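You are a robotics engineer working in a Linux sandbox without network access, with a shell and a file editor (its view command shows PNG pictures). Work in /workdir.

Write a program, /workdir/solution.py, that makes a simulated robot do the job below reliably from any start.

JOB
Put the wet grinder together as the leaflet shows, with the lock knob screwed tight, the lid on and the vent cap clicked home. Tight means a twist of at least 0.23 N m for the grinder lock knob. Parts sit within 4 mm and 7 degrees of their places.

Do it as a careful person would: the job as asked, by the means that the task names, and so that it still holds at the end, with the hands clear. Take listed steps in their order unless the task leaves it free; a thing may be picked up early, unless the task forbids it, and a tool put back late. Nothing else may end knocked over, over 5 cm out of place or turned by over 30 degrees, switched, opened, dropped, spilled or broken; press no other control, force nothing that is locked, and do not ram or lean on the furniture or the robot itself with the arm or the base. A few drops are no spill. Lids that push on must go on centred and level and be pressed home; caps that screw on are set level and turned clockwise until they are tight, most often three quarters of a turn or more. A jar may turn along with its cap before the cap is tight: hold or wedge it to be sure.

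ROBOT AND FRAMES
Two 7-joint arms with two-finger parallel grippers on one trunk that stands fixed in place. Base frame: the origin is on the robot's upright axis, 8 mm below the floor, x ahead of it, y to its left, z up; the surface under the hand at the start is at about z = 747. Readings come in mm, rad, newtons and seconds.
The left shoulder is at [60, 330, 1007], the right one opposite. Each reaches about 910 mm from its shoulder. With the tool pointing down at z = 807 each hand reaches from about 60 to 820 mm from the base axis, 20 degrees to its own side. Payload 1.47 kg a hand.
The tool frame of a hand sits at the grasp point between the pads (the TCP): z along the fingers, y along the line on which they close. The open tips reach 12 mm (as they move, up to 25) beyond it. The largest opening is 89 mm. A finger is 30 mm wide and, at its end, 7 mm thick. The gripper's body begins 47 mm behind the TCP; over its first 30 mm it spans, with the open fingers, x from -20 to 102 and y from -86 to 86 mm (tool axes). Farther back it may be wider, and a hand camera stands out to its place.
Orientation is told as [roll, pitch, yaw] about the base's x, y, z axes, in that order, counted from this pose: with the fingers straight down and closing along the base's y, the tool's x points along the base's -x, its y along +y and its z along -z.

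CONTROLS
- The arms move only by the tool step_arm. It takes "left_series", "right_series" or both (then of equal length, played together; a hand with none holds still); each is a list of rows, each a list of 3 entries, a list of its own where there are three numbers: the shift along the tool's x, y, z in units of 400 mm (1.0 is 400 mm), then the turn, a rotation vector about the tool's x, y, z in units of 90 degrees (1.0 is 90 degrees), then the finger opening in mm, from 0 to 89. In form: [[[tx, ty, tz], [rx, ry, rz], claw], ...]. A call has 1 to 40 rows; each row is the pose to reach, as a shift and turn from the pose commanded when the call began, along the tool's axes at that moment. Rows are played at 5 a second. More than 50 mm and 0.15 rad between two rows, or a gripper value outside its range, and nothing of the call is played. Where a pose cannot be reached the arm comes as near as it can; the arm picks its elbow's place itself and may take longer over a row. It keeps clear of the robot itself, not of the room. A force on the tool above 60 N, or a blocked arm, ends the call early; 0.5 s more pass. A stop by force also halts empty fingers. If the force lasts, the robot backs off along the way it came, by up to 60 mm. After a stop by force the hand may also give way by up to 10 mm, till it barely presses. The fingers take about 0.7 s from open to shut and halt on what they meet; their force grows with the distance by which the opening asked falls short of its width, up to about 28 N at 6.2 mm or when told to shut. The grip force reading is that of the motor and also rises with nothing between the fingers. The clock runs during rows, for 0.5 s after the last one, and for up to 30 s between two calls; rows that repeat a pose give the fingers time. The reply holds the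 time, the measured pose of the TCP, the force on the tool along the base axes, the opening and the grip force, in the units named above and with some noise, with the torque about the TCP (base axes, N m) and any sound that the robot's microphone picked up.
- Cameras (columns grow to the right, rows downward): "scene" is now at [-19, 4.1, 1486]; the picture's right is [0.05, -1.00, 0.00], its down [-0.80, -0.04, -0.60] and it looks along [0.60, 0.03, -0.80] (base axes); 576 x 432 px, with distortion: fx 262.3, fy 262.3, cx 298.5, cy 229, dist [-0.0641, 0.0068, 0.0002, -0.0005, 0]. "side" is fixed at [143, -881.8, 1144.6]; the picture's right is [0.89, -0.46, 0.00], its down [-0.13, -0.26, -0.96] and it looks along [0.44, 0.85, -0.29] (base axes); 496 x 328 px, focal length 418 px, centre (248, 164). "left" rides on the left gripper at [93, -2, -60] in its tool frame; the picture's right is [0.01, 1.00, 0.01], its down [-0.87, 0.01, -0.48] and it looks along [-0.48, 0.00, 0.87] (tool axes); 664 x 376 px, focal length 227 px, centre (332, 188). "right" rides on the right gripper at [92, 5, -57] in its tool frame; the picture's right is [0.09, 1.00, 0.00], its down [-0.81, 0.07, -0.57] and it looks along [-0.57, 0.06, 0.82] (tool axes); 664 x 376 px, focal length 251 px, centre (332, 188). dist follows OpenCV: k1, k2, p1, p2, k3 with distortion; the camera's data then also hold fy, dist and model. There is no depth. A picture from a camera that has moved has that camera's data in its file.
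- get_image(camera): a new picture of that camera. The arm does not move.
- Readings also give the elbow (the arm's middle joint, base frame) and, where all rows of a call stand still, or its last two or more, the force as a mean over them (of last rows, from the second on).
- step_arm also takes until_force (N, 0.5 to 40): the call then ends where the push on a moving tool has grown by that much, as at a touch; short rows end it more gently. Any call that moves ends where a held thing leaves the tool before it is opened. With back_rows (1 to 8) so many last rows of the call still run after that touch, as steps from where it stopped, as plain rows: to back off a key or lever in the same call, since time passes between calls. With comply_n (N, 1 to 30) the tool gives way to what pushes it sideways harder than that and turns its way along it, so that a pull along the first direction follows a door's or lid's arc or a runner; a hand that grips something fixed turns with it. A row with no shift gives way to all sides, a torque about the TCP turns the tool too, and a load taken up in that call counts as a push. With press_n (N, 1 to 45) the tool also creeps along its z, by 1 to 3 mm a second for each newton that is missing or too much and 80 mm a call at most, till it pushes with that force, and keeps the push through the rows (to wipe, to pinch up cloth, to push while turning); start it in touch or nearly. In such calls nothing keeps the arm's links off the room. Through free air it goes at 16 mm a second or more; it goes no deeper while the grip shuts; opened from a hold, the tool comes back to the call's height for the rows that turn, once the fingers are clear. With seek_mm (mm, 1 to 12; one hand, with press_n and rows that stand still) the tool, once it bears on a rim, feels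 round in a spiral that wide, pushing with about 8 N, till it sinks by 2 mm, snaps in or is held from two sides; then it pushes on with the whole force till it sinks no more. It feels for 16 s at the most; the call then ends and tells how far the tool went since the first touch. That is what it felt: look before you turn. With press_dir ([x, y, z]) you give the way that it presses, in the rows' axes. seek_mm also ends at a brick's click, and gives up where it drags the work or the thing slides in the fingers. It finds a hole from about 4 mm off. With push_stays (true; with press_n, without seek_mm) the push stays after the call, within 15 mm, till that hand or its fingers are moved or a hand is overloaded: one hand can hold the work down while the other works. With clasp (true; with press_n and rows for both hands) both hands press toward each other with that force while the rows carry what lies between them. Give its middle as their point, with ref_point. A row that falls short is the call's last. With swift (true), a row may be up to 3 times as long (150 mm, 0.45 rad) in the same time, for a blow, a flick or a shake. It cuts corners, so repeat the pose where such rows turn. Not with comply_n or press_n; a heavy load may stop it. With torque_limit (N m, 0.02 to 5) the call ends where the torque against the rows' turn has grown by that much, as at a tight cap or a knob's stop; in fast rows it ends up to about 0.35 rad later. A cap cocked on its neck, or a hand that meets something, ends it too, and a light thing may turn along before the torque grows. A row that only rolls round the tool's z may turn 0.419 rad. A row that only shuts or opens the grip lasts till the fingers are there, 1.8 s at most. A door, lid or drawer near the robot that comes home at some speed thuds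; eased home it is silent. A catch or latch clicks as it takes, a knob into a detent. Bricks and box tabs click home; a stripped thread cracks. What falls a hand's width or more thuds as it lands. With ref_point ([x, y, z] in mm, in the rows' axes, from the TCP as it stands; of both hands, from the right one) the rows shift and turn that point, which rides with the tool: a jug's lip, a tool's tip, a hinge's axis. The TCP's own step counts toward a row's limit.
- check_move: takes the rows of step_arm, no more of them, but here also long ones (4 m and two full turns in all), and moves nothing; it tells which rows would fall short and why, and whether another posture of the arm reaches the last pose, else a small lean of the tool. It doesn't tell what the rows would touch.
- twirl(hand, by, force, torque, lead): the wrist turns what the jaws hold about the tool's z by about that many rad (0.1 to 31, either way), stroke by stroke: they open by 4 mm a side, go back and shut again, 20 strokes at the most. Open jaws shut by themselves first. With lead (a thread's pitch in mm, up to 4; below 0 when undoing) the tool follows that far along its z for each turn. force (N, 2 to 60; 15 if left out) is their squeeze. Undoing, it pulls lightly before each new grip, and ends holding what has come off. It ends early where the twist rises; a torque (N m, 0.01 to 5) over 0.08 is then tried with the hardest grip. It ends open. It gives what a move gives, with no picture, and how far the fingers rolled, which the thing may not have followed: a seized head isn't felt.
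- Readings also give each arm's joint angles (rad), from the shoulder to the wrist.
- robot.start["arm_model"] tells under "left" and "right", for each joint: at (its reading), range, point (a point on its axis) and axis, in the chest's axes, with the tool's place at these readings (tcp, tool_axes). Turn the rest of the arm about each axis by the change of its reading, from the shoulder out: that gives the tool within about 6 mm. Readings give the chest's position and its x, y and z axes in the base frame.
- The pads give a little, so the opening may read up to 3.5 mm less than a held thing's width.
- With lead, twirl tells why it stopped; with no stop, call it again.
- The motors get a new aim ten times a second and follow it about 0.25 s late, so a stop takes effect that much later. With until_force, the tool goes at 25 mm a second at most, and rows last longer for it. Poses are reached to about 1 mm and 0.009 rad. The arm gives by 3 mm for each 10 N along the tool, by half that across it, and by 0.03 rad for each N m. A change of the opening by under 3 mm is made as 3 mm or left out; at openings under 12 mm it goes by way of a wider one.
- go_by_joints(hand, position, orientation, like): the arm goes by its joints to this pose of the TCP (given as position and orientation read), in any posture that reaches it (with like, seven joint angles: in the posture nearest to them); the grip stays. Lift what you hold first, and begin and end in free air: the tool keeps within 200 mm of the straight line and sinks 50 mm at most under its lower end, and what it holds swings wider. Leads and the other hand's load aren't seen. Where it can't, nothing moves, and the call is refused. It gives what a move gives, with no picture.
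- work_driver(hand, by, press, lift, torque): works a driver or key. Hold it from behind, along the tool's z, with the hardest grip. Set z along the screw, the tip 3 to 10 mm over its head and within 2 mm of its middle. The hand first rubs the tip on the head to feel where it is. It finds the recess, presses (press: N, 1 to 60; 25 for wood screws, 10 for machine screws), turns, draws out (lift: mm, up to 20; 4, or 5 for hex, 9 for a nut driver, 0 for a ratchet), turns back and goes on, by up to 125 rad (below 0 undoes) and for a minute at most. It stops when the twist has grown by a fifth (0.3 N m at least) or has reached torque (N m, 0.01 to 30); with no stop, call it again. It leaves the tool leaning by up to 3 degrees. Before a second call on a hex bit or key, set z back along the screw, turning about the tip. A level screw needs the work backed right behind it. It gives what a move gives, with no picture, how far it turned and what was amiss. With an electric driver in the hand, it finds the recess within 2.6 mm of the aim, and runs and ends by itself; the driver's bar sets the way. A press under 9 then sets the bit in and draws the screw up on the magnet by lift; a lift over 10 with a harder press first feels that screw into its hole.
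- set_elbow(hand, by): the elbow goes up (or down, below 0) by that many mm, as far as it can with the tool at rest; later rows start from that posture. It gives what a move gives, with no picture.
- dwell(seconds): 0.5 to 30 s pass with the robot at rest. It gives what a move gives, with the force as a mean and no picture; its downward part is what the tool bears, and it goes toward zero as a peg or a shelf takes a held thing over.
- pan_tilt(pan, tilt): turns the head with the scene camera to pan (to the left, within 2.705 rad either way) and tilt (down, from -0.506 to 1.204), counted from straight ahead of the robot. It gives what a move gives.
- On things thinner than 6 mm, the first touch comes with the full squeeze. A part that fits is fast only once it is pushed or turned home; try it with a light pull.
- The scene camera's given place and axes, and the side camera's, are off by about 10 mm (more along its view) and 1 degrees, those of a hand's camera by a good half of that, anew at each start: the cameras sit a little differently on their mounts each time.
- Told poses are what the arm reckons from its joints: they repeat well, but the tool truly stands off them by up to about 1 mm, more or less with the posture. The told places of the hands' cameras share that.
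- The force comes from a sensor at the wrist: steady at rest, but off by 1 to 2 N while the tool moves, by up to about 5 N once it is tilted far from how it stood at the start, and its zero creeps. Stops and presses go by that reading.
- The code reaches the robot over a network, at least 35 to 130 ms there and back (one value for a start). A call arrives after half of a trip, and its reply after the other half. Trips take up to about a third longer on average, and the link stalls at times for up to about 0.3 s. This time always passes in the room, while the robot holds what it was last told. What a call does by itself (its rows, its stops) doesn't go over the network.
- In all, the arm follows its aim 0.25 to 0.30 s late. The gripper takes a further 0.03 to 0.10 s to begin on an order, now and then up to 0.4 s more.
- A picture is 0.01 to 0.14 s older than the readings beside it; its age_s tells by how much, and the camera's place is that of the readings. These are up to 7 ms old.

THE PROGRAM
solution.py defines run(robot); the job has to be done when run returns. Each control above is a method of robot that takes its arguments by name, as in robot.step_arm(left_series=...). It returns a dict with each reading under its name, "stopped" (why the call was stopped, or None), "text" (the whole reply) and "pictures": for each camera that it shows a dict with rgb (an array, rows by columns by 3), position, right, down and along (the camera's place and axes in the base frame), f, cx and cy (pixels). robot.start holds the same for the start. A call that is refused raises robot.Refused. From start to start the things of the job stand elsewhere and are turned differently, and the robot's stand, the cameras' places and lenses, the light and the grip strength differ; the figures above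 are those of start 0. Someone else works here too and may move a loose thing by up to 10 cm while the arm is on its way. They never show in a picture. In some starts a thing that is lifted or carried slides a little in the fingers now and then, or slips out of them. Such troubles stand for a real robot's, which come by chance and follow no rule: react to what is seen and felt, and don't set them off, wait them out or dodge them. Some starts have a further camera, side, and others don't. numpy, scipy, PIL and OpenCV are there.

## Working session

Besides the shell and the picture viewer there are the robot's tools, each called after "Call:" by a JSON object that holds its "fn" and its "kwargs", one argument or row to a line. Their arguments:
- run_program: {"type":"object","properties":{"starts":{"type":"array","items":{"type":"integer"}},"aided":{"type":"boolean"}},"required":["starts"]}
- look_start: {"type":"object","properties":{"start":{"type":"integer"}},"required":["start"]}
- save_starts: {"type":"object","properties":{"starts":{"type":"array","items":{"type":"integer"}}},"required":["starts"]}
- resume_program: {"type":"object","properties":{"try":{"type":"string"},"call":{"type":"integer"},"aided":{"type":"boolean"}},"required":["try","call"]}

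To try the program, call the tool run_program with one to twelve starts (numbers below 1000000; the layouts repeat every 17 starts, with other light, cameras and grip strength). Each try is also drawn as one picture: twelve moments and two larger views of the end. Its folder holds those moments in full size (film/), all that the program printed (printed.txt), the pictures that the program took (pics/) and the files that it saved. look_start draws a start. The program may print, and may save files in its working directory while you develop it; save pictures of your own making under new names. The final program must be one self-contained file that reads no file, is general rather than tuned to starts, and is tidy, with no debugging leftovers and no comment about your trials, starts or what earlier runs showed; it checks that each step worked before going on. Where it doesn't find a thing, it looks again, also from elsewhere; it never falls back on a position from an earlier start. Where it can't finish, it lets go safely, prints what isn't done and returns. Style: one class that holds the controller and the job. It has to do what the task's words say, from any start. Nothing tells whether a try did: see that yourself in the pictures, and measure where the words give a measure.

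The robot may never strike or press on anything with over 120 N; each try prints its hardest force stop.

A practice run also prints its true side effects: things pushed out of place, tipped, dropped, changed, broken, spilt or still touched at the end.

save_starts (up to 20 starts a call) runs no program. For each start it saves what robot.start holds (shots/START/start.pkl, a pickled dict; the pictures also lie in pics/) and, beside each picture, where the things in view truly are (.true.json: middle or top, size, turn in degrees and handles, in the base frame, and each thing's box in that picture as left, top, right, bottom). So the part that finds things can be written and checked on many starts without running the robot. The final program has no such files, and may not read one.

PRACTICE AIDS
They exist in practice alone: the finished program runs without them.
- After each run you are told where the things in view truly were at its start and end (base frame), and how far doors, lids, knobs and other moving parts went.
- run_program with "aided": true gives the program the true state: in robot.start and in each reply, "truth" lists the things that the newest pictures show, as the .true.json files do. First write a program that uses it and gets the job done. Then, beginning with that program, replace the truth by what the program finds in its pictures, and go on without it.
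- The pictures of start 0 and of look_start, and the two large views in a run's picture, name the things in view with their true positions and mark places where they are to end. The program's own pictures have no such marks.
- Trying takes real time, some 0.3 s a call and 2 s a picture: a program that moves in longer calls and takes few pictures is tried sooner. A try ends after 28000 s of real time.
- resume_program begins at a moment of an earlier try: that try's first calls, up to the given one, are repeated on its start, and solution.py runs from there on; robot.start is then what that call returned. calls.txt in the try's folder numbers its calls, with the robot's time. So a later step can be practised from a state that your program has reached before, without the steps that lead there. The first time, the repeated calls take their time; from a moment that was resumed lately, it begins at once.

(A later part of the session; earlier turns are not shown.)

```bash
cd /workdir && cat src/a_geometry.py src/c_arm.py
```

```text
"""Puts a wet grinder together with two arms and their hand cameras.

Lengths are in mm, angles in degrees, forces in N, and poses are 4 x 4 matrices.
Sizes of the grinder are nominal: they are multiplied by a scale that is measured.
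The grinder's frame has its origin where the shaft's axis meets the work board,
x away from its front, y away from the motor tower and z up. A part's frame sits
in the middle of its bounding box, with z up as it is mounted.
"""
import itertools
from functools import lru_cache
from types import SimpleNamespace as Record

import cv2
import numpy as np
from scipy.optimize import least_squares
from scipy.spatial.transform import Rotation

HANDS = ("left", "right")
PLAN, UP = np.eye(3)[:2], np.eye(3)[2]
WIDE_OPEN, GENTLE = 89.0, 7.0
LENS = np.array([93.0, 0.0, -59.0])
ROUGH_BOARD, CELL = 753.0, 3.0

TABLE, DECK, TOWER_TOP, SOCKET_TOP = -11.3, 51.0, 126.0, 134.0
ROUND_TOP, FLATS_TOP, RIM_TOP, SHAFT_TOP = 152.0, 163.0, 172.3, 218.0
SOCKET_Y = -145.5

# half: half sizes; seat: height of the mounted part's middle; hover: height from which
# it is lowered; gates: heights at which it enters something; fall: how far it may slide
# down by itself; lean: the best lean of the hand; dip: how deep the fingertips reach.
KINDS = {
    "seal": Record(half=(16.9, 16.9, 5.65), seat=56.8, hover=240, gates=(223.6, 168.6), shorts=(0, 70), lean=52, dip=-4.0, spare=14, slack=95, sway=10, period=1, plain=0.1, push=22),
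    "coupling": Record(half=(23.5, 23.5, 8.5), seat=71.0, hover=243, gates=(226.5, 171.5), shorts=(0, 12, 24, 36, 48, 60), lean=38, dip=-6.5, spare=14, slack=75, sway=6, period=30, plain=0.1, push=GENTLE),
    "drum": Record(half=(88.4, 88.4, 46.1), seat=125.3, hover=280, gates=(264.1, 209.1), shorts=(0,), lean=32, dip=-8.0, spare=14, slack=8, sway=4, period=1, plain=0.1, push=GENTLE),
    "bush": Record(half=(20.7, 20.7, 5.65), seat=104.0, hover=240, gates=(223.6, 155.0), shorts=(14, 21, 28, 36, 45), lean=35, dip=-4.0, spare=14, slack=48, sway=6, period=1, plain=0.1, push=GENTLE),
    "holder": Record(half=(27.7, 27.7, 27.3), seat=136.9, hover=262, gates=(245.3, 200.0, 176.0, 145.0), shorts=(0,), lean=30, dip=0.0, spare=14, slack=3, sway=3, period=180, plain=0.1, push=GENTLE),
    "stone": Record(half=(27.2, 31.0, 31.0), seat=129.2, hover=218, gates=(171.5,), shorts=(0, 6), lean=5, dip=-9.0, spare=14, slack=7, sway=2, period=360, plain=0.1, push=GENTLE),
    "wiper": Record(half=(30.0, 5.65, 31.5), seat=132.6, hover=219, gates=(184.0,), shorts=(0, 6, 12, 18, 24), lean=15, dip=8.0, spare=8, slack=25, sway=2, period=360, plain=0.1, push=GENTLE),
    "keeper": Record(half=(27.2, 27.2, 5.2), seat=169.2, hover=240, gates=(223.2,), shorts=(0,), lean=30, dip=-3.7, spare=14, slack=3, sway=6, period=1, plain=0.1, push=GENTLE),
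    "spring": Record(half=(8.5, 8.5, 10.35), seat=184.7, hover=245, gates=(228.4,), shorts=(0,), lean=28, dip=-7.0, spare=14, slack=3, sway=6, period=1, plain=0.1, push=GENTLE),
    "collar": Record(half=(13.1, 13.1, 5.2), seat=200.3, hover=240, gates=(223.2,), shorts=(0,), lean=26, dip=-3.7, spare=14, slack=3, sway=6, period=1, plain=0.1, push=GENTLE),
    "knob": Record(half=(16.9, 16.9, 12.2), seat=217.7, hover=247, gates=(230.2,), shorts=(0,), lean=28, dip=-8.0, spare=14, slack=8, sway=0, period=40, plain=0.1, push=GENTLE),
    "lid": Record(half=(91.0, 91.0, 21.6), seat=185.0, hover=262, gates=(222.0, 190.0), shorts=(0,), lean=32, dip=9.0, spare=14, slack=2.5, sway=4, period=1, plain=0.1, push=10),
    "vent": Record(half=(23.5, 23.5, 7.5), seat=137.2, hover=160, gates=(141.5,), shorts=(0,), lean=15, dip=-3.0, spare=14, slack=3, sway=0, period=1, plain=0.1, push=22),
}

# The leaflet's steps: a part, and its side of the holder as an angle.
STEPS = (("seal", 0), ("coupling", 0), ("drum", 0), ("bush", 0), ("holder", 0), ("stone", 90), ("stone", -90), ("wiper", 0),
         ("wiper", 180), ("keeper", 0), ("spring", 0), ("collar", 0), ("knob", 0), ("vent", 0), ("lid", 0))
FASTENED = ("knob", "vent")
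SEARCH_ORDER = ("drum", "wiper", "wiper", "keeper", "bush", "seal", "lid", "holder", "stone", "stone",
                "coupling", "vent", "knob", "collar", "spring")

# How far a fit may move a part: shifts, turns and scale.
LEVEL, TILTED = (5, 5, 0, 0, 0, 8, 0), (5, 5, 1.5, 5, 5, 8, 0)
DEBUG = []


def first(items):
    return items[0]


def pose(rotation=np.eye(3), position=(0, 0, 0)):
    matrix = np.eye(4)
    matrix[:3, :3], matrix[:3, 3] = rotation, position
    return matrix


def shift(x=0.0, y=0.0, z=0.0):
    return pose(position=(x, y, z))


def turn(axis, angle):
    return pose(Rotation.from_euler(axis, angle, degrees=True).as_matrix())


def about(axis, angle):
    """A turn about an upright axis."""
    return shift(*axis[:2]) @ turn("z", angle) @ shift(*-axis[:2])


def inverse(frame):
    return pose(frame[:3, :3].T, -frame[:3, :3].T @ frame[:3, 3])


def poses_between(start, goal, shares):
    """Poses on the straight way from one pose to another."""
    step = inverse(start) @ goal
    twist = Rotation.from_matrix(step[:3, :3]).as_rotvec()
    return np.array([start @ pose(Rotation.from_rotvec(twist * k).as_matrix(), step[:3, 3] * k) for k in shares])


def apply(frames, points):
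    """Points of one frame, or of each of a stack of frames, in the outer frame."""
    return points @ np.swapaxes(frames[..., :3, :3], -1, -2) + frames[..., None, :3, 3]


def unit(vectors):
    return vectors / np.maximum(np.linalg.norm(vectors, axis=-1, keepdims=True), 1e-9)


def angle_between(a, b):
    return np.degrees(np.arccos(np.clip(unit(a) @ unit(b), -1, 1)))


def distance(a, b):
    return np.linalg.norm(a[:3, 3] - b[:3, 3])


def aside(a, b):
    """The level distance between two poses."""
    return np.linalg.norm(a[:2, 3] - b[:2, 3])


def heading(frame):
    return np.degrees(np.arctan2(frame[1, 0], frame[0, 0]))


def attitude(azimuth, lean):
    """A hand that points down, its camera toward the azimuth and its wrist leaning back."""
    return turn("z", azimuth) @ turn("y", -lean) @ turn("x", 180)


def circle(radius, z, count):
    angles = (np.arange(count) + 0.5) * 2 * np.pi / count
    return np.c_[radius * np.cos(angles), radius * np.sin(angles), np.full(count, z)]


def box_points(low, high, spacing):
    axes = [np.linspace(a, b, int(np.ceil(abs(b - a) / spacing)) + 1) for a, b in zip(low, high)]
    grid = np.stack(np.meshgrid(*axes), -1).reshape(-1, 3)
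    return grid[(np.isclose(grid, low) | np.isclose(grid, high)).any(1)]


def tip_reach(opening):
    """How far the fingertips stand beyond the tool's origin."""
    return np.sqrt(54.9 ** 2 - (opening / 2 - 9) ** 2) - 29.9


def finger_pieces(opening):
    """Points on the convex pieces of both fingers, in the tool's frame."""
    y, z = opening / 2, tip_reach(opening)
    knuckle = np.array([0, y + 51 - opening * 0.11, z - 66 - opening * 0.18])
    link = np.linspace((0, y + 15, z - 43), knuckle, 9)
    pieces = [box_points((-15, y, z - 50), (15, y + 7, z), 5.1),
              box_points((-8, y + 7, z - 38), (8, y + 13, z - 13), 6.3),
              box_points((-15, y + 8, z - 56), (15, y + 18, z - 38), 7.6),
              np.vstack([link + (10, 0, 0), link, link - (10, 0, 0)])]
    return pieces + [piece * (1, -1, 1) for piece in pieces]


@lru_cache(maxsize=None)
def hand_points(opening):
    """Points on the skin of a hand with its camera, in the tool's frame."""
    body = box_points((-1, -52, -150), (1, 52, -45), 8)
    body = np.vstack([body * (k, 1, 1) for k in (1, 0.6, 0.2)])
    body = body[(abs(body[:, 0]) == 1) | (body[:, 2] == -45) | (abs(body[:, 1]) == 52)]
    taper = (-45 - body[:, 2]) / 105
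    body[:, 0] *= np.where(body[:, 0] > 0, 30 + 8 * taper, 20 + 18 * taper)
    camera = apply(shift(93, 0, -78) @ turn("y", -32), box_points((-19, -20, -17), (19, 20, 17), 8))
    strut = np.vstack([np.linspace((38, k, -113), (82, k, -86), 9) for k in (-7, 0, 7)])
    back = box_points((-58, -17, -118), (-30, 17, -80), 8)
    palm = box_points((-20, -20, -45), (30, 20, -45), 4)
    return np.vstack([*finger_pieces(opening), body, palm, camera, strut, back]).astype(np.float32)


def prism(frame, half_x, half_y, top, corner=0.0, wall=None):
    """An upright obstacle with a rounded rectangle as its plan, hollow if it has a wall."""
    angle = np.radians(heading(frame))
    axes = np.array([[np.cos(angle), -np.sin(angle)], [np.sin(angle), np.cos(angle)]])
    return Record(middle=frame[:2, 3].copy(), axes=axes, half=np.array([half_x, half_y]),
                  top=top, corner=corner, wall=wall)


def gaps(points, solids, most=60.0):
    """Each point's distance from the nearest solid, negative inside it."""
    flat = points.reshape(-1, 3)
    result = np.full(len(flat), most)
    for solid in solids:
        near = np.flatnonzero(flat[:, 2] < solid.top + most)
        plan = abs((flat[near, :2] - solid.middle) @ solid.axes) - solid.half
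        close = np.maximum(plan[:, 0], plan[:, 1]) < most
        near, (u, v) = near[close], plan[close].T + solid.corner
        side = np.hypot(np.maximum(u, 0), np.maximum(v, 0)) + np.minimum(np.maximum(u, v), 0) - solid.corner
        if solid.wall:
            side = abs(side + solid.wall / 2) - solid.wall / 2
        above = flat[near, 2] - solid.top
        gap = np.hypot(np.maximum(side, 0), np.maximum(above, 0)) + np.minimum(np.maximum(side, above), 0)
        result[near] = np.minimum(result[near], gap)
    return result.reshape(points.shape[:-1])


def forward(arm, joints):
    """Tool poses, joint points and joint axes for rows of joint angles."""
    count = len(joints)
    rotation, offset = np.tile(np.eye(3), (count, 1, 1)), np.zeros((count, 3))
    points, axes = [], []
    for point, axis, angles in zip(arm.points, arm.axes, (joints - arm.at).T):
        points.append(rotation @ point + offset)
        axes.append(rotation @ axis)
        cross, angles = np.cross(np.eye(3), axis), angles[:, None, None]
        rotation = rotation @ (np.eye(3) + np.sin(angles) * cross + (1 - np.cos(angles)) * (cross @ cross))
        offset = points[-1] - rotation @ point
    frames = np.tile(np.eye(4), (count, 1, 1))
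    frames[:, :3, :3], frames[:, :3, 3] = rotation, offset
    return frames @ arm.tool, np.stack(points, 1), np.stack(axes, 1)


def postures(arm, goals):
    """Elbow-up joint angles for tool poses, and whether each pose is well within reach."""
    goals = np.reshape(goals, (-1, 4, 4))
    flange = goals[:, :3, 3] - 247 * goals[:, :3, 2] - arm.points[0]
    bearing = np.arctan2(flange[:, 1], flange[:, 0])
    roll = (bearing - np.arctan2(goals[:, 0, 1], -goals[:, 1, 1]) + np.pi) % (2 * np.pi) - np.pi
    joints = np.tile([0, 0, 0, 1.9, 0, 0.9, 0], (len(goals), 1))
    joints[:, [0, 6]] = np.sign(arm.axes[0, 2]) * np.c_[bearing, roll]
    low, high = arm.limits[:, 0] + (0.2, 0.2, 0.2, 0.45, 0.2, 0.2, 0.2), arm.limits[:, 1] - 0.2
    relax = np.array([0.04, 0, 0.4, 0, 0.12, 0, 0.03])
    for step in range(34):
        frames, points, axes = forward(arm, joints)
        twist = Rotation.from_matrix(goals[:, :3, :3] @ frames[:, :3, :3].transpose(0, 2, 1))
        error = np.c_[(goals[:, :3, 3] - frames[:, :3, 3]) / 300, twist.as_rotvec()]
        columns = np.concatenate([np.cross(axes, frames[:, None, :3, 3] - points) / 300, axes], 2)
        jacobian = columns.transpose(0, 2, 1)
        drift = -relax * joints * (step < 24)
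        wanted = error[..., None] - jacobian @ drift[..., None]
        change = drift + (columns @ np.linalg.solve(jacobian @ columns + 0.002 * np.eye(6), wanted))[..., 0]
        joints = np.clip(joints + change / np.maximum(1, abs(change).max(1, keepdims=True) / 0.4), low, high)
    return joints, np.linalg.norm(error, axis=1) < 0.002


def symmetries(kind):
    """The turns that leave a part as it was."""
    if kind == "wiper":
        return np.array([pose()])
    if kind == "holder":
        return np.array([pose(), turn("z", 180)])
    if kind == "stone":
        return np.array([turn("x", angle) for angle in range(-180, 180, 6)])
    return np.array([turn("z", angle) for angle in range(-180, 180, 15)])


def grasps(kind, scale):
    """Ways to hold a part: the tool's pose in the part's frame, the width and a cost."""
    spec = KINDS[kind]
    width = {"drum": 22.0, "lid": 51.0}.get(kind, 2 * spec.half[1]) * scale
    sides = {"holder": ((0, 0), (90, 0)),
             "stone": ((0, -2), (0, 5), (180, -6), (180, -14)),
             "wiper": ((0, -4), (0, -14), (180, -6), (180, -16))}.get(kind, ((0, 0),))
    leans = sorted({spec.lean, *range(-30, 65, 5)})
    rise = min(5.0, 0.22 * (spec.half[2] - spec.dip))
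    found = []
    for (azimuth, along), lean in itertools.product(sides, leans):
        sign = 1 if lean >= 0 else -1
        behind = sign * min(15.0, rise / max(np.tan(np.radians(abs(lean))), 1e-6))
        corner = shift(along * scale, 0, spec.dip * scale) @ turn("z", azimuth) @ shift(-behind)
        tool = corner @ attitude(0, lean) @ shift(sign * 15, 0, -tip_reach(width))
        found.append(Record(tool=tool, width=width, lean=lean, side=azimuth,
                            cost=((lean - spec.lean) / 15) ** 2 + abs(along + 4) / 20))
    return found


def mismatch(kind, a, b):
    """How far two poses of a part differ, counting a degree as half a millimetre."""
    axes = {"stone": [0], "wiper": [0, 2], "holder": [0, 2]}.get(kind, [2])
    return max(distance(a, b), *(angle_between(a[:3, k], b[:3, k]) / 2 for k in axes))


def unspun(kind, frame, earlier):
    """A pose of a round part without its spin against an earlier pose."""
    if kind in ("holder", "wiper"):
        return frame
    axis = 0 if kind == "stone" else 2
    return pose(Rotation.align_vectors(frame[:3, axis], earlier[:3, axis])[0].as_matrix() @ earlier[:3, :3], frame[:3, 3])


class Setback(Exception):
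    """A step did not work."""


class Assembler:
    """The controller of the two arms, and the job."""

    def __init__(self, robot):
        self.robot = robot
        self.state = dict(robot.start)
        self.arms = {hand: self.read_arm(hand) for hand in HANDS}
        self.scale = 1.03
        self.base = None
        self.parts = []
        self.heard = ""

    # Readings and plain moves

    def read_arm(self, hand):
        model, chest = self.state["arm_model"][hand], np.array(self.state["chest position"])
        axes = Rotation.from_matrix(np.array(model["tool_axes"]).T).as_matrix()
        side = 1 if hand == "left" else -1
        return Record(name=hand, at=np.array(model["at"]), limits=np.array(model["range"]),
                      points=model["point"] + chest, axes=unit(np.array(model["axis"])),
                      tool=pose(axes, model["tcp"] + chest), aim=self.tool(hand), claw=WIDE_OPEN,
                      rest=shift(330, side * 500, 1090) @ attitude(side * 30, 20), side=side,
                      held=None, hold=None, bias=np.zeros(3), lens=None)

    def tool(self, hand):
        angles = Rotation.from_euler("xyz", self.state[hand + "_orientation"])
        return pose(angles.as_matrix() @ np.diag([-1.0, 1.0, -1.0]), self.state[hand + "_position"])

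    def reading(self, arm, name):
        return np.array(self.state[f"{arm.name}_{name}"], float)

    def call(self, control, **arguments):
        try:
            reply = getattr(self.robot, control)(**arguments)
        except self.robot.Refused as refusal:
            raise Setback(f"the robot refused a move ({refusal})") from refusal
        self.state.update(reply)
        self.heard += str(reply.get("heard", ""))
        return reply

    def check_load(self, arm):
        if arm.held and self.reading(arm, "opening") < arm.width - 6:
            part, arm.held = arm.held, None
            part.pose = self.tool(arm.name) @ arm.hold
            raise Setback(f"the {part.kind} slipped out of the fingers")

    def follow(self, arm, poses, **stops):
        """Plays tool poses as rows. Tells whether they were played to the end."""
        steps = inverse(arm.aim) @ np.array(poses)
        twists = Rotation.from_matrix(steps[:, :3, :3]).as_rotvec(degrees=True)
        rows = [[(way / 400).tolist(), (twist / 90).tolist(), arm.claw] for way, twist in zip(steps[:, :3, 3], twists)]
        reply = self.call("step_arm", **{arm.name + "_series": rows}, **stops)
        played = not reply["stopped"] and "out of reach" not in reply["text"]
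        arm.aim = poses[-1] if played else self.tool(arm.name)
        self.check_load(arm)
        return played

    def glide(self, arm, goal, speed=150.0, claw=None, wait=0, **stops):
        """Moves the tool along a straight line. Tells whether it got to its end."""
        arm.claw = arm.claw if claw is None else float(np.clip(claw, 0, WIDE_OPEN))
        twist = Rotation.from_matrix(arm.aim[:3, :3].T @ goal[:3, :3]).magnitude()
        count = int(np.clip(np.ceil(max(5 * distance(arm.aim, goal) / speed, twist / 0.12)), 1, 40 - wait))
        shares = np.minimum(np.arange(1, count + wait + 1) / count, 1)
        return self.follow(arm, poses_between(arm.aim, goal, shares), **stops)

    def orbit(self, arm, axis, angle, sink=0.0, wait=0, **stops):
        """Turns the tool about an upright axis while it sinks."""
        shares = np.linspace(0, 1, int(np.ceil(abs(angle) / 8 + 0.01)) + 1)[1:]
        poses = [shift(z=-sink * k) @ about(axis, angle * k) @ arm.aim for k in [*shares] + [1] * wait]
        return self.follow(arm, poses, **stops)

    def nudge(self, arm, way, **options):
        return self.glide(arm, shift(*way) @ arm.aim, **options)

    def grip(self, arm, opening):
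        self.glide(arm, arm.aim, claw=opening, wait=2)
        return float(self.reading(arm, "opening"))

    def feel(self, arm):
        """The force on the tool at rest."""
        self.glide(arm, arm.aim, wait=1)
        return self.reading(arm, "ft_force")

    # The room

    def place(self, x=0.0, y=0.0, z=0.0):
        """A frame at nominal coordinates of the grinder."""
        return self.base @ shift(x * self.scale, y * self.scale, z * self.scale)

    def level(self, height):
        return self.base[2, 3] + height * self.scale

    def skin(self, kind):
        """Points on the outside of a part, in its frame."""
        half = np.array(KINDS[kind].half) * self.scale
        if kind in ("wiper", "holder"):
            return box_points(-half, half, 12)
        if kind == "stone":
            rings = [circle(half[1], -half[0], 24), circle(half[1], 15 * self.scale, 24), circle(9, half[0], 8)]
            return apply(turn("y", 90), np.vstack(rings))
        radii = np.arange(half[0], 0, -14)
        return np.vstack([circle(r, z, int(r / 2) + 8) for r in radii for z in (-half[2], half[2])])

    def load(self, arm):
        """Points on what a hand holds, in the tool's frame."""
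        return apply(arm.hold, self.skin(arm.held.kind)) if arm.held else None

    def solids(self, without=None):
        """Upright prisms round the table, the grinder, the leaflet and the parts."""
        fixed = [(-81, -35, 900, 1500, TABLE, 0), (-80.2, -37.5, 198, 377, 0, 0),
                 (0, -46.9, 94, 145.5, DECK, 25), (-3, SOCKET_Y, 79, 41, TOWER_TOP, 8),
                 (0, SOCKET_Y, 21.3, 21.3, SOCKET_TOP, 21.3), (0, 0, 7.5, 7.5, FLATS_TOP, 7.5),
                 (0, 0, 3.8, 3.8, SHAFT_TOP, 3.8), (-161, -130.5, 28, 9, 13, 0), (-161, -84, 28, 9, 13, 0),
                 (-159, 4, 24, 18, 7, 0), (-159, 101, 24, 18, 7, 0),
                 (240, -25, 105, 230, 70, 0), (260, -25, 85, 230, 160, 0), (285, -25, 60, 230, 260, 0)]
        s = self.scale
        found = [prism(self.place(x, y), a * s, b * s, self.level(top), r * s) for x, y, a, b, top, r in fixed]
        for part in self.parts:
            if part is without or part.pose is None or any(arm.held is part for arm in self.arms.values()):
                continue
            points = apply(part.pose, self.skin(part.kind))
            flattest = part.pose[:3, np.argmin(abs(part.pose[2, :3]) + (0, 0.1, 0.1))]
            frame = shift(*part.pose[:3, 3]) @ turn("z", np.degrees(np.arctan2(flattest[1], flattest[0])))
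            a, b, _ = abs(apply(inverse(frame), points)).max(0)
            round_plan = part.kind not in ("wiper", "holder", "stone") and abs(part.pose[2, 2]) > 0.7
            wall = 4.0 if part.kind == "drum" and part.pose[2, 2] > 0.99 else None
            found.append(prism(frame, a, b, points[:, 2].max(), min(a, b) if round_plan else 0, wall))
        return found

    def clearance(self, tools, opening, solids, load=None):
        """How far the hand, with its load, stays from the solids at each of these poses."""
        points = hand_points(round(opening))
        points = points if load is None else np.vstack([points, load])
        return gaps(apply(np.reshape(tools, (-1, 4, 4)), points), solids, 30.0).min(1)

    def link_clearance(self, arm, joints, solids):
        """How far the wrist and the forearm stay from the solids, the arms' feet and the resting arm."""
        tools, points, _ = forward(arm, joints)
        spine = [tools[:, :3, 3] - 190 * tools[:, :3, 2], tools[:, :3, 3] - 250 * tools[:, :3, 2],
                 points[:, 5], (points[:, 5] + points[:, 3]) / 2, points[:, 3]]
        robot = [prism(shift(*each.points[0]), 85, 85, each.points[0, 2] + 60, 85) for each in self.arms.values()]
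        robot += [prism(other.rest @ shift(90), 210, 90, 1500, 60) for other in self.arms.values() if other is not arm]
        room = gaps(np.stack(spine, 1), solids, 90.0) - (45, 50, 55, 55, 60)
        own = gaps(np.stack(spine[:3], 1), robot, 90.0) - 55
        return np.minimum(room.min(1), own.min(1))

    def strain(self, arm, tools, solids):
        """A cost of each tool pose for the arm: infinite where it can't take it."""
        joints, reached = postures(arm, tools)
        cost = (joints ** 2) @ (0, 0, 0.5, 0, 0.15, 0, 0.06) + 4 * np.maximum(0, 1.0 - joints[:, 3]) ** 2
        cost += 10 * np.maximum(0, joints[:, 3] - 2.6) ** 2 + 2 * np.maximum(0, 0.3 - joints[:, 5])
        cost += (np.maximum(0, -arm.side * np.reshape(tools, (-1, 4, 4))[:, 1, 3] - 60) / 100) ** 2
        return np.where(reached & (self.link_clearance(arm, joints, solids) > 10), cost, np.inf)

    def travel(self, arm, goal):
        """Takes the hand through free air to a pose, over whatever stands between."""
        for other in self.arms.values():
            if other is not arm and distance(other.aim, other.rest) > 30 and goal is not arm.rest:
                self.travel(other, other.rest)
        solids = self.solids()
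        load = self.load(arm)
        stops = [arm.aim, goal, arm.rest]
        for end, height in itertools.product((arm.aim, goal), (110, 170, 230, 290, 350)):
            if self.level(height) > end[2, 3] + 10:
                stops.append(shift(z=self.level(height) - end[2, 3]) @ end)
        for y, height in itertools.product((40, 240), (290, 370)):
            stops.append(shift(450, arm.side * y, self.level(height)) @ attitude(-arm.side * 15, 30))
        joints, reached = postures(arm, stops)
        joints[0], reached[0] = self.reading(arm, "joint angles"), True
        room = self.clearance(stops, arm.claw, solids, load)

        def roomy(a, b, tools):
            from_ends = [room[k] - 2 + 0.15 * np.linalg.norm((tools - stops[k])[:, :3, 3], axis=1) for k in (a, b)]
            return (self.clearance(tools, arm.claw, solids, load) >= np.minimum(np.min(from_ends, 0), 22)).all()

        @lru_cache(maxsize=None)
        def free(a, b):
            path = np.linspace(joints[a], joints[b], 8 + int(distance(stops[a], stops[b]) / 15
                                                              + 6 * abs(joints[a] - joints[b]).max()))
            tools = forward(arm, path)[0]
            spots = tools[:, :3, 3]
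            straight = np.linspace(spots[0], spots[-1], len(spots))
            return (np.linalg.norm(spots - straight, axis=1).max() < 150
                    and spots[:, 2].min() > straight[:, 2].min() - 35
                    and self.link_clearance(arm, path, solids).min() > 0 and roomy(a, b, tools))

        def length(route):
            return sum(0.6 + abs(joints[a] - joints[b]).max() + distance(stops[a], stops[b]) / 200
                       for a, b in itertools.pairwise(route))

        between = [k for k in range(2, len(stops)) if reached[k] and room[k] > 22]
        routes = [(0, *middle, 1) for count in range(4) for middle in itertools.permutations(between, count)]
        route = next((r for r in sorted(routes, key=length) if all(free(*leg) for leg in itertools.pairwise(r))), None)
        if route is None or not reached[1]:
            raise Setback(f"the {arm.name} hand has no free way")
        for a, b in itertools.pairwise(route):
            line = poses_between(stops[a], stops[b], np.linspace(0, 1, 40))
            if not (self.swing(arm, stops[b], joints[b]) or (roomy(a, b, line) and self.glide(arm, stops[b]))):
                raise Setback(f"the {arm.name} hand can't follow its way")

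    def rise(self, arm):
        """Draws the hand straight up until it is in free air."""
        heights = np.arange(0, 260, 10)
        room = self.clearance([shift(z=height) @ arm.aim for height in heights], arm.claw, self.solids(), self.load(arm))
        if room[0] < 24:
            self.nudge(arm, heights[np.argmax(room >= 24)] * UP, speed=70)

    def swing(self, arm, goal, joints):
        """Takes the arm to a pose by its joints. Tells whether the robot found a way."""
        angles = Rotation.from_matrix(goal[:3, :3] @ np.diag([-1.0, 1.0, -1.0])).as_euler("xyz")
        try:
            reply = self.call("go_by_joints", hand=arm.name, position=goal[:3, 3].tolist(),
                              orientation=angles.tolist(), like=joints.tolist())
        except Setback:
            return False
        arm.aim = self.tool(arm.name) if reply["stopped"] else goal
        self.check_load(arm)
        if reply["stopped"]:
            raise Setback(f"the {arm.name} hand was stopped on its way")
        return True

    def viewpoint(self, arm, target, reach, swing, tilt):
        """A free tool pose that shows a target from about so far, so far round and so far from above."""
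        bearing = np.degrees(np.arctan2(*(target - arm.points[0])[1::-1]))
        tools, costs = [], []
        for farther, around, flatter in itertools.product((0, 40, 90, 150), range(-90, 91, 15), (-20, -10, 0, 10, 20, 30)):
            frame = attitude(bearing + swing + around, 22 + tilt + flatter)
            offset = apply(frame, LENS + (reach + farther) * apply(turn("y", -22), UP)[0])[0]
            tools.append(shift(*target - offset) @ frame)
            costs.append(farther / 30 + abs(around) / 20 + abs(flatter) / 8)
        tools, solids = np.array(tools), self.solids()
        costs = costs + self.strain(arm, tools, solids) / 2
        for k in np.argsort(costs)[:np.isfinite(costs).sum()]:
            if self.clearance(tools[k], WIDE_OPEN, solids, self.load(arm))[0] > 25:
                return tools[k]
        raise Setback(f"the {arm.name} hand has no place to look from")
```

```bash
cd /workdir && cat src/e_job.py
```

```text
    # Choosing a grasp

    def part(self, kind):
        return next(part for part in self.parts if part.kind == kind)

    def seat(self, kind, slot=0):
        """The pose of a mounted part; slot is the side of the holder, as an angle."""
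        height = KINDS[kind].seat
        if kind in ("stone", "wiper"):
            radius = {"stone": 46.5, "wiper": 48.4}[kind] * self.scale
            holder = self.part("holder").pose
            return shift(*holder[:2, 3], self.level(height)) @ turn("z", heading(holder) + slot + 90) @ shift(-radius)
        return self.place(y=SOCKET_Y if kind == "vent" else 0, z=height) @ turn("z", 90)

    def options(self, arm, part, frame, holds, rise):
        """For each hold the tool poses that it allows with the part at a frame, and what they cost the arm."""
        solids = self.solids(without=part)
        tools = frame @ symmetries(part.kind) @ np.array([hold.tool for hold in holds])[:, None]
        costs = np.where(tools[..., 2, 2] < -0.35, 0, np.inf)
        for height in (0, rise):
            some = np.isfinite(costs)
            if some.any():
                costs[some] = np.maximum(costs[some], self.strain(arm, shift(z=height) @ tools[some], solids))
        for hand, missed in part.misses:
            costs += (hand == arm.name) * (0.5 + 3 * (np.einsum("...ij,ij", tools[..., :3, :3], missed[:3, :3]) > 2.9))
        return [Record(tools=poses, costs=cost, width=hold.width, solids=solids) for poses, cost, hold in zip(tools, costs, holds)]

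    def cheapest(self, option, spare, shorts=(0,), bound=np.inf):
        """The best of an option's tool poses that leaves the hand room: its cost, the pose, and the height short of it."""
        best, opening = Record(cost=np.inf), min(option.width + spare, WIDE_OPEN)
        for k in np.argsort(option.costs):
            if option.costs[k] >= min(bound, best.cost):
                break
            raised = np.array([shift(z=short) for short in shorts]) @ option.tools[k]
            room = self.clearance(raised, opening, option.solids[2:])
            ground = np.minimum(*(self.clearance(raised, width, option.solids[:2]) for width in (option.width, opening)))
            costs = option.costs[k] + 3 * np.array(shorts) / max(*shorts, 1) + np.maximum(0, 8 - room) ** 2 / 15
            costs[(room < 1.5) | (ground < 0)] = np.inf
            if costs.min() < best.cost:
                best = Record(cost=costs.min(), tool=option.tools[k], short=shorts[costs.argmin()])
        return best

    def plan(self, part, source, target, mounting=True, like=None):
        """The best arm and hold to take a part from one pose to another, or None.

        With like, an earlier plan, only its arm and holds from its side are considered.
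        """
        spec = KINDS[part.kind]
        rise, shorts = ((spec.hover - spec.seat) * self.scale, spec.shorts) if mounting else (50, (0,))
        holds = [hold for hold in grasps(part.kind, self.scale) if not like or hold.side == like.hold.side]
        choices = [(hold.cost + takes.costs.min() + gives.costs.min(), arm, hold, takes, gives)
                   for arm in ([like.arm] if like else self.arms.values())
                   for hold, takes, gives in zip(holds, self.options(arm, part, source, holds, 50),
                                                 self.options(arm, part, target, holds, rise))]
        best, bound = None, np.inf
        for least, arm, hold, takes, gives in sorted(choices, key=first):
            if least >= bound:
                break
            take = self.cheapest(takes, spec.spare, bound=bound - hold.cost - gives.costs.min())
            if take.cost < np.inf:
                give = self.cheapest(gives, 6, shorts, bound - hold.cost - take.cost)
                if hold.cost + take.cost + give.cost < bound:
                    bound = hold.cost + take.cost + give.cost
                    best = Record(cost=bound, arm=arm, hold=hold, take=take, give=give, target=target)
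        return best

    def stopover(self, part, seat):
        """A plan that stands a part on a free spot of the board, from where it can be mounted."""
        spots = [self.place(x, y, KINDS[part.kind].half[2]) for x in range(-245, -130, 22) for y in range(-360, 300, 22)]
        places = np.array([spot[:3, 3] for spot in spots])
        room = gaps(np.c_[places[:, :2], np.full(len(spots), self.level(2))], self.solids(without=part)[2:], 90.0)
        merit = room - 0.1 * np.hypot(places[:, 0] - 430, 0.3 * (places[:, 1] - part.pose[1, 3]))
        for _ in range(4):
            k, found = merit.argmax(), []
            merit[np.linalg.norm(places - places[k], axis=1) < 90] = -np.inf
            for yaw in range(0, 360, 45):
                first = self.plan(part, part.pose, spots[k] @ turn("z", yaw), mounting=False)
                second = first and self.plan(part, first.target, seat, like=first)
                if second:
                    found.append((first.cost + second.cost, yaw, first))
            if found:
                return min(found)[2]
        raise Setback(f"no hold takes the {part.kind} to its place")

    # Feeling the way down

    def press(self, arm, goal, limit, axis, sway):
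        """Pushes down to the height of a pose with a limited force. Tells how far the tool sank.

        The tool gives way sideways and sways about an upright axis, which takes the friction off.
        """
        top = height = self.tool(arm.name)[2, 3]
        aside, depth, stalls, self.heard = arm.aim[:2, 3] - goal[:2, 3], 2.0, 0, ""
        for count in range(40):
            middle = shift(*aside, height - depth - goal[2, 3]) @ goal
            angles = sway * np.array([0.5, 1, 0.3, -0.3, -1, -0.5, 0]) if sway and count else [0, 0]
            self.follow(arm, [about(axis, angle) @ middle for angle in angles])
            force = self.reading(arm, "ft_force") - arm.bias
            sunk, height = height - self.tool(arm.name)[2, 3], self.tool(arm.name)[2, 3]
            stalls = stalls + 1 if (force[2] > 0.85 * limit or depth == 23) and sunk < 0.4 else 0
            if height < goal[2, 3] + 0.5 or stalls == 2 or "snap" in self.heard or (force[2] < 1.2 and top - height > 1.5):
                break
            aside = np.clip(aside + np.clip(force[:2] / 8, -1, 1), -4, 4)
            depth = min(depth + min(3 + force[2] / 8, (limit - force[2]) / 1.8), 23,
                        height - goal[2, 3] + 1 + min(force[2], limit) / 1.5)
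        self.glide(arm, pose(goal[:3, :3], self.tool(arm.name)[:3, 3]), speed=40)
        return top - height

    def search(self, arm, goal):
        """Taps round the spot where the held part is stuck until it sinks. Tells whether it did."""
        stuck = arm.aim
        for x, y, _ in np.vstack([circle(1.0, 0, 6), circle(2.0, 0, 10)]):
            self.glide(arm, shift(x, y, 1.5) @ stuck, speed=10, until_force=6)
            depth = max(goal[2, 3], stuck[2, 3] - 3)
            self.glide(arm, pose(goal[:3, :3], (*arm.aim[:2, 3], depth)), speed=6, until_force=3)
            if self.tool(arm.name)[2, 3] < stuck[2, 3] - 1.3:
                return True
        self.glide(arm, shift(z=1) @ stuck, speed=10, until_force=6)
        return False

    def lower(self, arm, final, short):
        """Lowers the held part, slowly near its gates, to the tool's final pose or so far short of it.

        Tells whether it got far enough to be let go.
        """
        spec, seat = KINDS[arm.held.kind], final[2, 3]
        gates = [seat + (gate - spec.seat) * self.scale for gate in (*spec.gates, spec.seat)]
        goal = shift(z=short or -8) @ final
        for _ in range(40):
            height = arm.aim[2, 3]
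            if height < goal[2, 3] + 0.5:
                return True
            near = [gate - 4 for gate in gates if gate - 3.5 < height <= gate + 3.5]
            end = max([goal[2, 3]] + (near or [gate + 3 for gate in gates if gate + 3.5 < height]))
            if self.glide(arm, pose(goal[:3, :3], (*arm.aim[:2, 3], end)), speed=7 if near else 25, until_force=3):
                continue
            if arm.aim[2, 3] < seat + min(spec.slack, 8) and spec.push <= GENTLE:
                return True
            sunk = self.press(arm, goal, spec.push, (goal @ arm.hold)[:3, 3], spec.sway)
            if arm.aim[2, 3] < seat + (spec.slack if sunk < 1 else min(spec.slack, 8)):
                return True
            if sunk < 1 and not self.search(arm, goal):
                break
        return False

    # Handling

    def seize(self, arm, part, hold):
        """Shuts the fingers on a part."""
        if abs(self.grip(arm, hold.width - 10) - hold.width + 1) > 4.5:
            raise Setback(f"the fingers missed the {part.kind}")
        arm.held, arm.hold, arm.width = part, inverse(hold.tool), hold.width
        arm.source = arm.aim @ arm.hold

    def lift(self, arm):
        self.nudge(arm, 14 * UP, speed=35)
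        self.nudge(arm, 40 * UP, speed=100)
        self.note(arm, arm.held, "lifted")

    def release(self, arm):
        """Opens the fingers a little and draws the hand up."""
        part, arm.held = arm.held, None
        if part:
            part.pose = self.tool(arm.name) @ arm.hold
        self.grip(arm, self.reading(arm, "opening") + 7)
        self.nudge(arm, 20 * UP, speed=25, until_force=6)
        self.rise(arm)

    def set_down(self, arm, frame):
        """Stands the held part at a pose on the board or the table."""
        tool = frame @ inverse(arm.hold)
        self.travel(arm, shift(z=45) @ tool)
        if self.glide(arm, shift(z=10) @ tool, speed=25, until_force=3):
            self.glide(arm, shift(z=-8) @ tool, speed=8, until_force=2.5)

    def reach_down(self, arm, part, take):
        """Lowers the open fingers round a part."""
        if not self.glide(arm, shift(z=4) @ take, speed=25, until_force=3):
            raise Setback(f"the fingers met something at the {part.kind}")
        if not self.glide(arm, take, speed=10, until_force=3):
            self.nudge(arm, UP)

    def pick(self, part, planner):
        """Picks a part up by the plan that a planner makes for the pose it is last seen in."""
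        for _ in range(4):
            plan, planned = planner(), part.pose
            arm, grasp = plan.arm, inverse(planned) @ plan.take.tool
            part.tried = [(arm.name, plan.take.tool), (arm.name, plan.give.tool)]
            self.travel(arm, shift(z=50) @ plan.take.tool)
            self.sight(part, self.picture(arm))
            if mismatch(part.kind, planned, part.pose) < 3:
                self.glide(arm, shift(z=25) @ unspun(part.kind, part.pose, planned) @ grasp, speed=80,
                           claw=plan.hold.width + KINDS[part.kind].spare, wait=1)
                self.sight(part, self.picture(arm))
            if mismatch(part.kind, planned, part.pose) < 3:
                self.reach_down(arm, part, unspun(part.kind, part.pose, planned) @ grasp)
                self.seize(arm, part, plan.hold)
                self.lift(arm)
                return plan
            self.rise(arm)
        raise Setback(f"the {part.kind} does not stay in one place")

    def fetch(self, part, seat):
        """Gets a part into a hand in a hold that suits its seat, changing the hold on the board if need be."""
        plan = self.pick(part, lambda: self.plan(part, part.pose, seat) or self.stopover(part, seat))
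        if plan.target is seat:
            return plan
        arm = plan.arm
        self.set_down(arm, plan.give.tool @ arm.hold)
        arm.held, part.pose = None, plan.target
        onward = self.plan(part, part.pose, seat, like=plan)
        self.grip(arm, plan.hold.width + 4)
        self.glide(arm, onward.take.tool, speed=30, wait=1)
        self.note(arm, part, "pivoted")
        self.seize(arm, part, onward.hold)
        self.lift(arm)
        return onward

    def carry(self, plan, slot):
        """Takes the held part over its seat, with a look at both. Gives the tool's pose with the part seated."""
        arm, kind = plan.arm, plan.arm.held.kind
        rise = (KINDS[kind].hover - KINDS[kind].seat) * self.scale
        turned = inverse(plan.target) @ plan.give.tool @ inverse(plan.hold.tool)
        back = -35 * unit(np.cross(UP, plan.give.tool[:3, 1]))
        self.travel(arm, shift(*back[:2], rise + 30) @ plan.give.tool)
        view = self.picture(arm)
        self.sight_held(arm, view)
        if kind != "drum":
            self.sight_base([view], 3)
        if kind in ("stone", "wiper"):
            self.sight(self.part("holder"), view)
        final = self.seat(kind, slot) @ turned @ inverse(arm.hold)
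        self.glide(arm, shift(z=rise + 30) @ final)
        self.glide(arm, shift(z=rise) @ final, speed=80, wait=2)
        arm.bias = self.reading(arm, "ft_force")
        self.note(arm, arm.held, "hover")
        return final

    def put_on(self, part, slot):
        """Fetches a part and lowers it onto its seat. Gives the arm, which still holds it."""
        plan = self.fetch(part, self.seat(part.kind, slot))
        for _ in range(2):
            if self.lower(plan.arm, self.carry(plan, slot), plan.give.short):
                return plan.arm
            self.rise(plan.arm)
        raise Setback(f"the {part.kind} sticks above its place")

    def come_over(self, part, seat, holds, spare, shorts=(0,)):
        """Brings the hand that suits best over a seat. Gives the arm, the hold and its pose at the seat."""
        spec = KINDS[part.kind]
        rise = (spec.hover - spec.seat) * self.scale
        best, bound = None, np.inf
        for arm in self.arms.values():
            for hold, gives in zip(holds, self.options(arm, part, seat, holds, rise)):
                extra = hold.cost + distance(arm.aim, seat) / 500
                give = self.cheapest(gives, spare, shorts, bound - extra)
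                if give.cost + extra < bound:
                    best, bound = (arm, hold, give), give.cost + extra
        if not best:
            raise Setback(f"no hand gets at the {part.kind}")
        arm, hold, give = best
        self.travel(arm, shift(z=rise) @ give.tool)
        self.grip(arm, hold.width + spare)
        arm.bias = self.reading(arm, "ft_force")
        return arm, hold, give

    def work_down(self, part, seat):
        """Takes a new hold of a part that is on its way to its seat and lowers it. Gives the arm."""
        height = part.pose[2, 3] - seat[2, 3]
        shorts = [short for short in KINDS[part.kind].shorts if short <= max(height - 8, 0)]
        arm, hold, give = self.come_over(part, seat, grasps(part.kind, self.scale), 8, shorts)
        self.glide(arm, shift(z=min(height + 25, arm.aim[2, 3] - give.tool[2, 3])) @ give.tool, speed=70)
        self.reach_down(arm, part, shift(z=height + 1) @ give.tool)
        self.seize(arm, part, hold)
        self.lower(arm, give.tool, give.short)
        return arm

    def push_home(self, part, opening, limit):
        """Presses a part onto its seat with the fingertips."""
        seat, top = self.seat(part.kind), KINDS[part.kind].half[2] * self.scale
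        holds = [Record(tool=shift(z=top) @ attitude(0, lean) @ shift(15, 0, -tip_reach(opening)),
                        width=opening, cost=((lean - 20) / 15) ** 2) for lean in range(10, 50, 5)]
        arm, _, give = self.come_over(part, seat, holds, 0)
        self.note(arm, part, "push hover")
        if self.glide(arm, shift(z=8) @ give.tool, speed=25, until_force=3):
            self.glide(arm, shift(z=-8) @ give.tool, speed=8, until_force=3)
        self.press(arm, shift(z=-8) @ give.tool, limit, seat[:3, 3], 0)
        self.note(arm, part, f"pushed {arm.aim[2, 3] - give.tool[2, 3]:.1f} {self.heard}")
        self.rise(arm)

    def twist(self, arm, axis):
        """The torque on the tool about an upright axis, in N m."""
        lever = (self.tool(arm.name)[:3, 3] - axis) / 1000
        return self.reading(arm, "torque")[2] + np.cross(lever, self.reading(arm, "ft_force") - arm.bias)[2]

    def screw(self, arm):
        """Turns the knob, which stands on the thread, clockwise stroke by stroke until it is tight."""
        knob, axis, width = arm.held, self.base[:3, 3], arm.width
        knob.pose, arm.held = self.tool(arm.name) @ arm.hold, None
        angles = np.arange(-150, 151, 10)
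        tools = np.array([about(axis, angle) @ shift(z=-6) @ arm.aim for angle in angles])
        solids = self.solids(without=knob)
        bad = ~np.isfinite(self.strain(arm, tools, solids)) | (self.clearance(tools, width + 9, solids[11:14]) < 12)
        low = max([-160, *angles[bad & (angles < 0)]]) + 10
        high = min([160, *angles[bad & (angles > 0)]]) - 10
        stroke = min(135, 45 * ((high - low - 25) // 45))
        start = about(axis, np.clip(stroke / 2, low + 25 + stroke, high)) @ arm.aim
        self.note(arm, knob, f"range {low} {high} stroke {stroke}")
        self.nudge(arm, -2.5 * UP)
        self.orbit(arm, axis, heading(start @ inverse(arm.aim)))
        self.orbit(arm, axis, -stroke)
        self.nudge(arm, 2 * UP)
        for _ in range(int(9 * 360 / stroke)):
            self.grip(arm, width + 9)
            self.orbit(arm, axis, heading(start @ inverse(arm.aim)))
            arm.aim, start = self.tool(arm.name), shift(z=-stroke / 360) @ start
            self.glide(arm, start, wait=2)
            zero = self.twist(arm, axis)
            if abs(self.grip(arm, 0) - width) > 4:
                raise Setback("the knob came off the thread")
            if self.orbit(arm, axis, -stroke, stroke / 360, torque_limit=0.12):
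                continue
            for _ in range(9):
                self.orbit(arm, axis, -4, wait=3)
                if self.twist(arm, axis) - zero > 0.37:
                    return
        raise Setback("the knob does not get tight")

    # The job

    def back_off(self):
        """Puts back what a hand holds and draws the hands into free air."""
        for arm in self.arms.values():
            if arm.held:
                self.rise(arm)
                self.set_down(arm, arm.source)
            if self.reading(arm, "opening") > arm.claw + 2:
                self.release(arm)
            self.rise(arm)

    def advance(self, part, slot):
        """Does the next thing that a part needs. Tells whether it is known to be in place.

        A stone hardly shows against the drum's floor, so for it the depth that the hand felt counts.
        """
        seat = self.seat(part.kind, slot)
        seated = mismatch(part.kind, part.pose, seat) < 3
        if seated and part.fast:
            return True
        if part.kind == "vent" and aside(part.pose, seat) < 3:
            self.push_home(part, 0, 38)
            part.fast = "snap" in self.heard
            return False
        arm = self.work_down(part, seat) if aside(part.pose, seat) < 4 else self.put_on(part, slot)
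        if part.kind == "knob":
            self.screw(arm)
        part.fast = part.kind != "vent" or "snap" in self.heard
        self.release(arm)
        return part.kind == "stone" and mismatch(part.kind, part.pose, self.seat(part.kind, slot)) < 7.5

    def mount(self, kind, slot):
        """Works on one step of the leaflet until a look shows that it is done."""
        seat = self.seat(kind, slot)
        part = max((part for part in self.parts if part.kind == kind and not part.done),
                   key=lambda part: -np.inf if part.pose is None else part.pose[:3, 0] @ seat[:3, 0] + part.pose[1, 3] / 100)
        for attempt in range(10):
            try:
                if attempt or part.pose is None:
                    self.back_off()
                    self.locate(part, slot)
                if self.advance(part, slot):
                    part.pose, part.done = self.seat(kind, slot), True
                    return
            except Setback as setback:
                print(f"Trying again: {setback}.")
                part.misses, part.tried = part.misses + part.tried, []
                self.trace("SETBACK", str(setback))
        raise Setback(f"the {kind} could not be put on")

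    def work(self):
        """Does the whole job, and leaves the hands empty and clear whatever comes of it."""
        steps = list(STEPS)
        try:
            self.survey()
            while steps:
                self.mount(*steps[0])
                steps.pop(0)
            print("The grinder is put together.")
        except Setback as setback:
            print(f"Stopped because {setback}. Not done: {', '.join(kind for kind, _ in steps)}.")
        try:
            self.back_off()
            for arm in self.arms.values():
                self.travel(arm, arm.rest)
        except Setback as setback:
            print(f"The hands stay where they are: {setback}.")


def run(robot):
    Assembler(robot).work()
```

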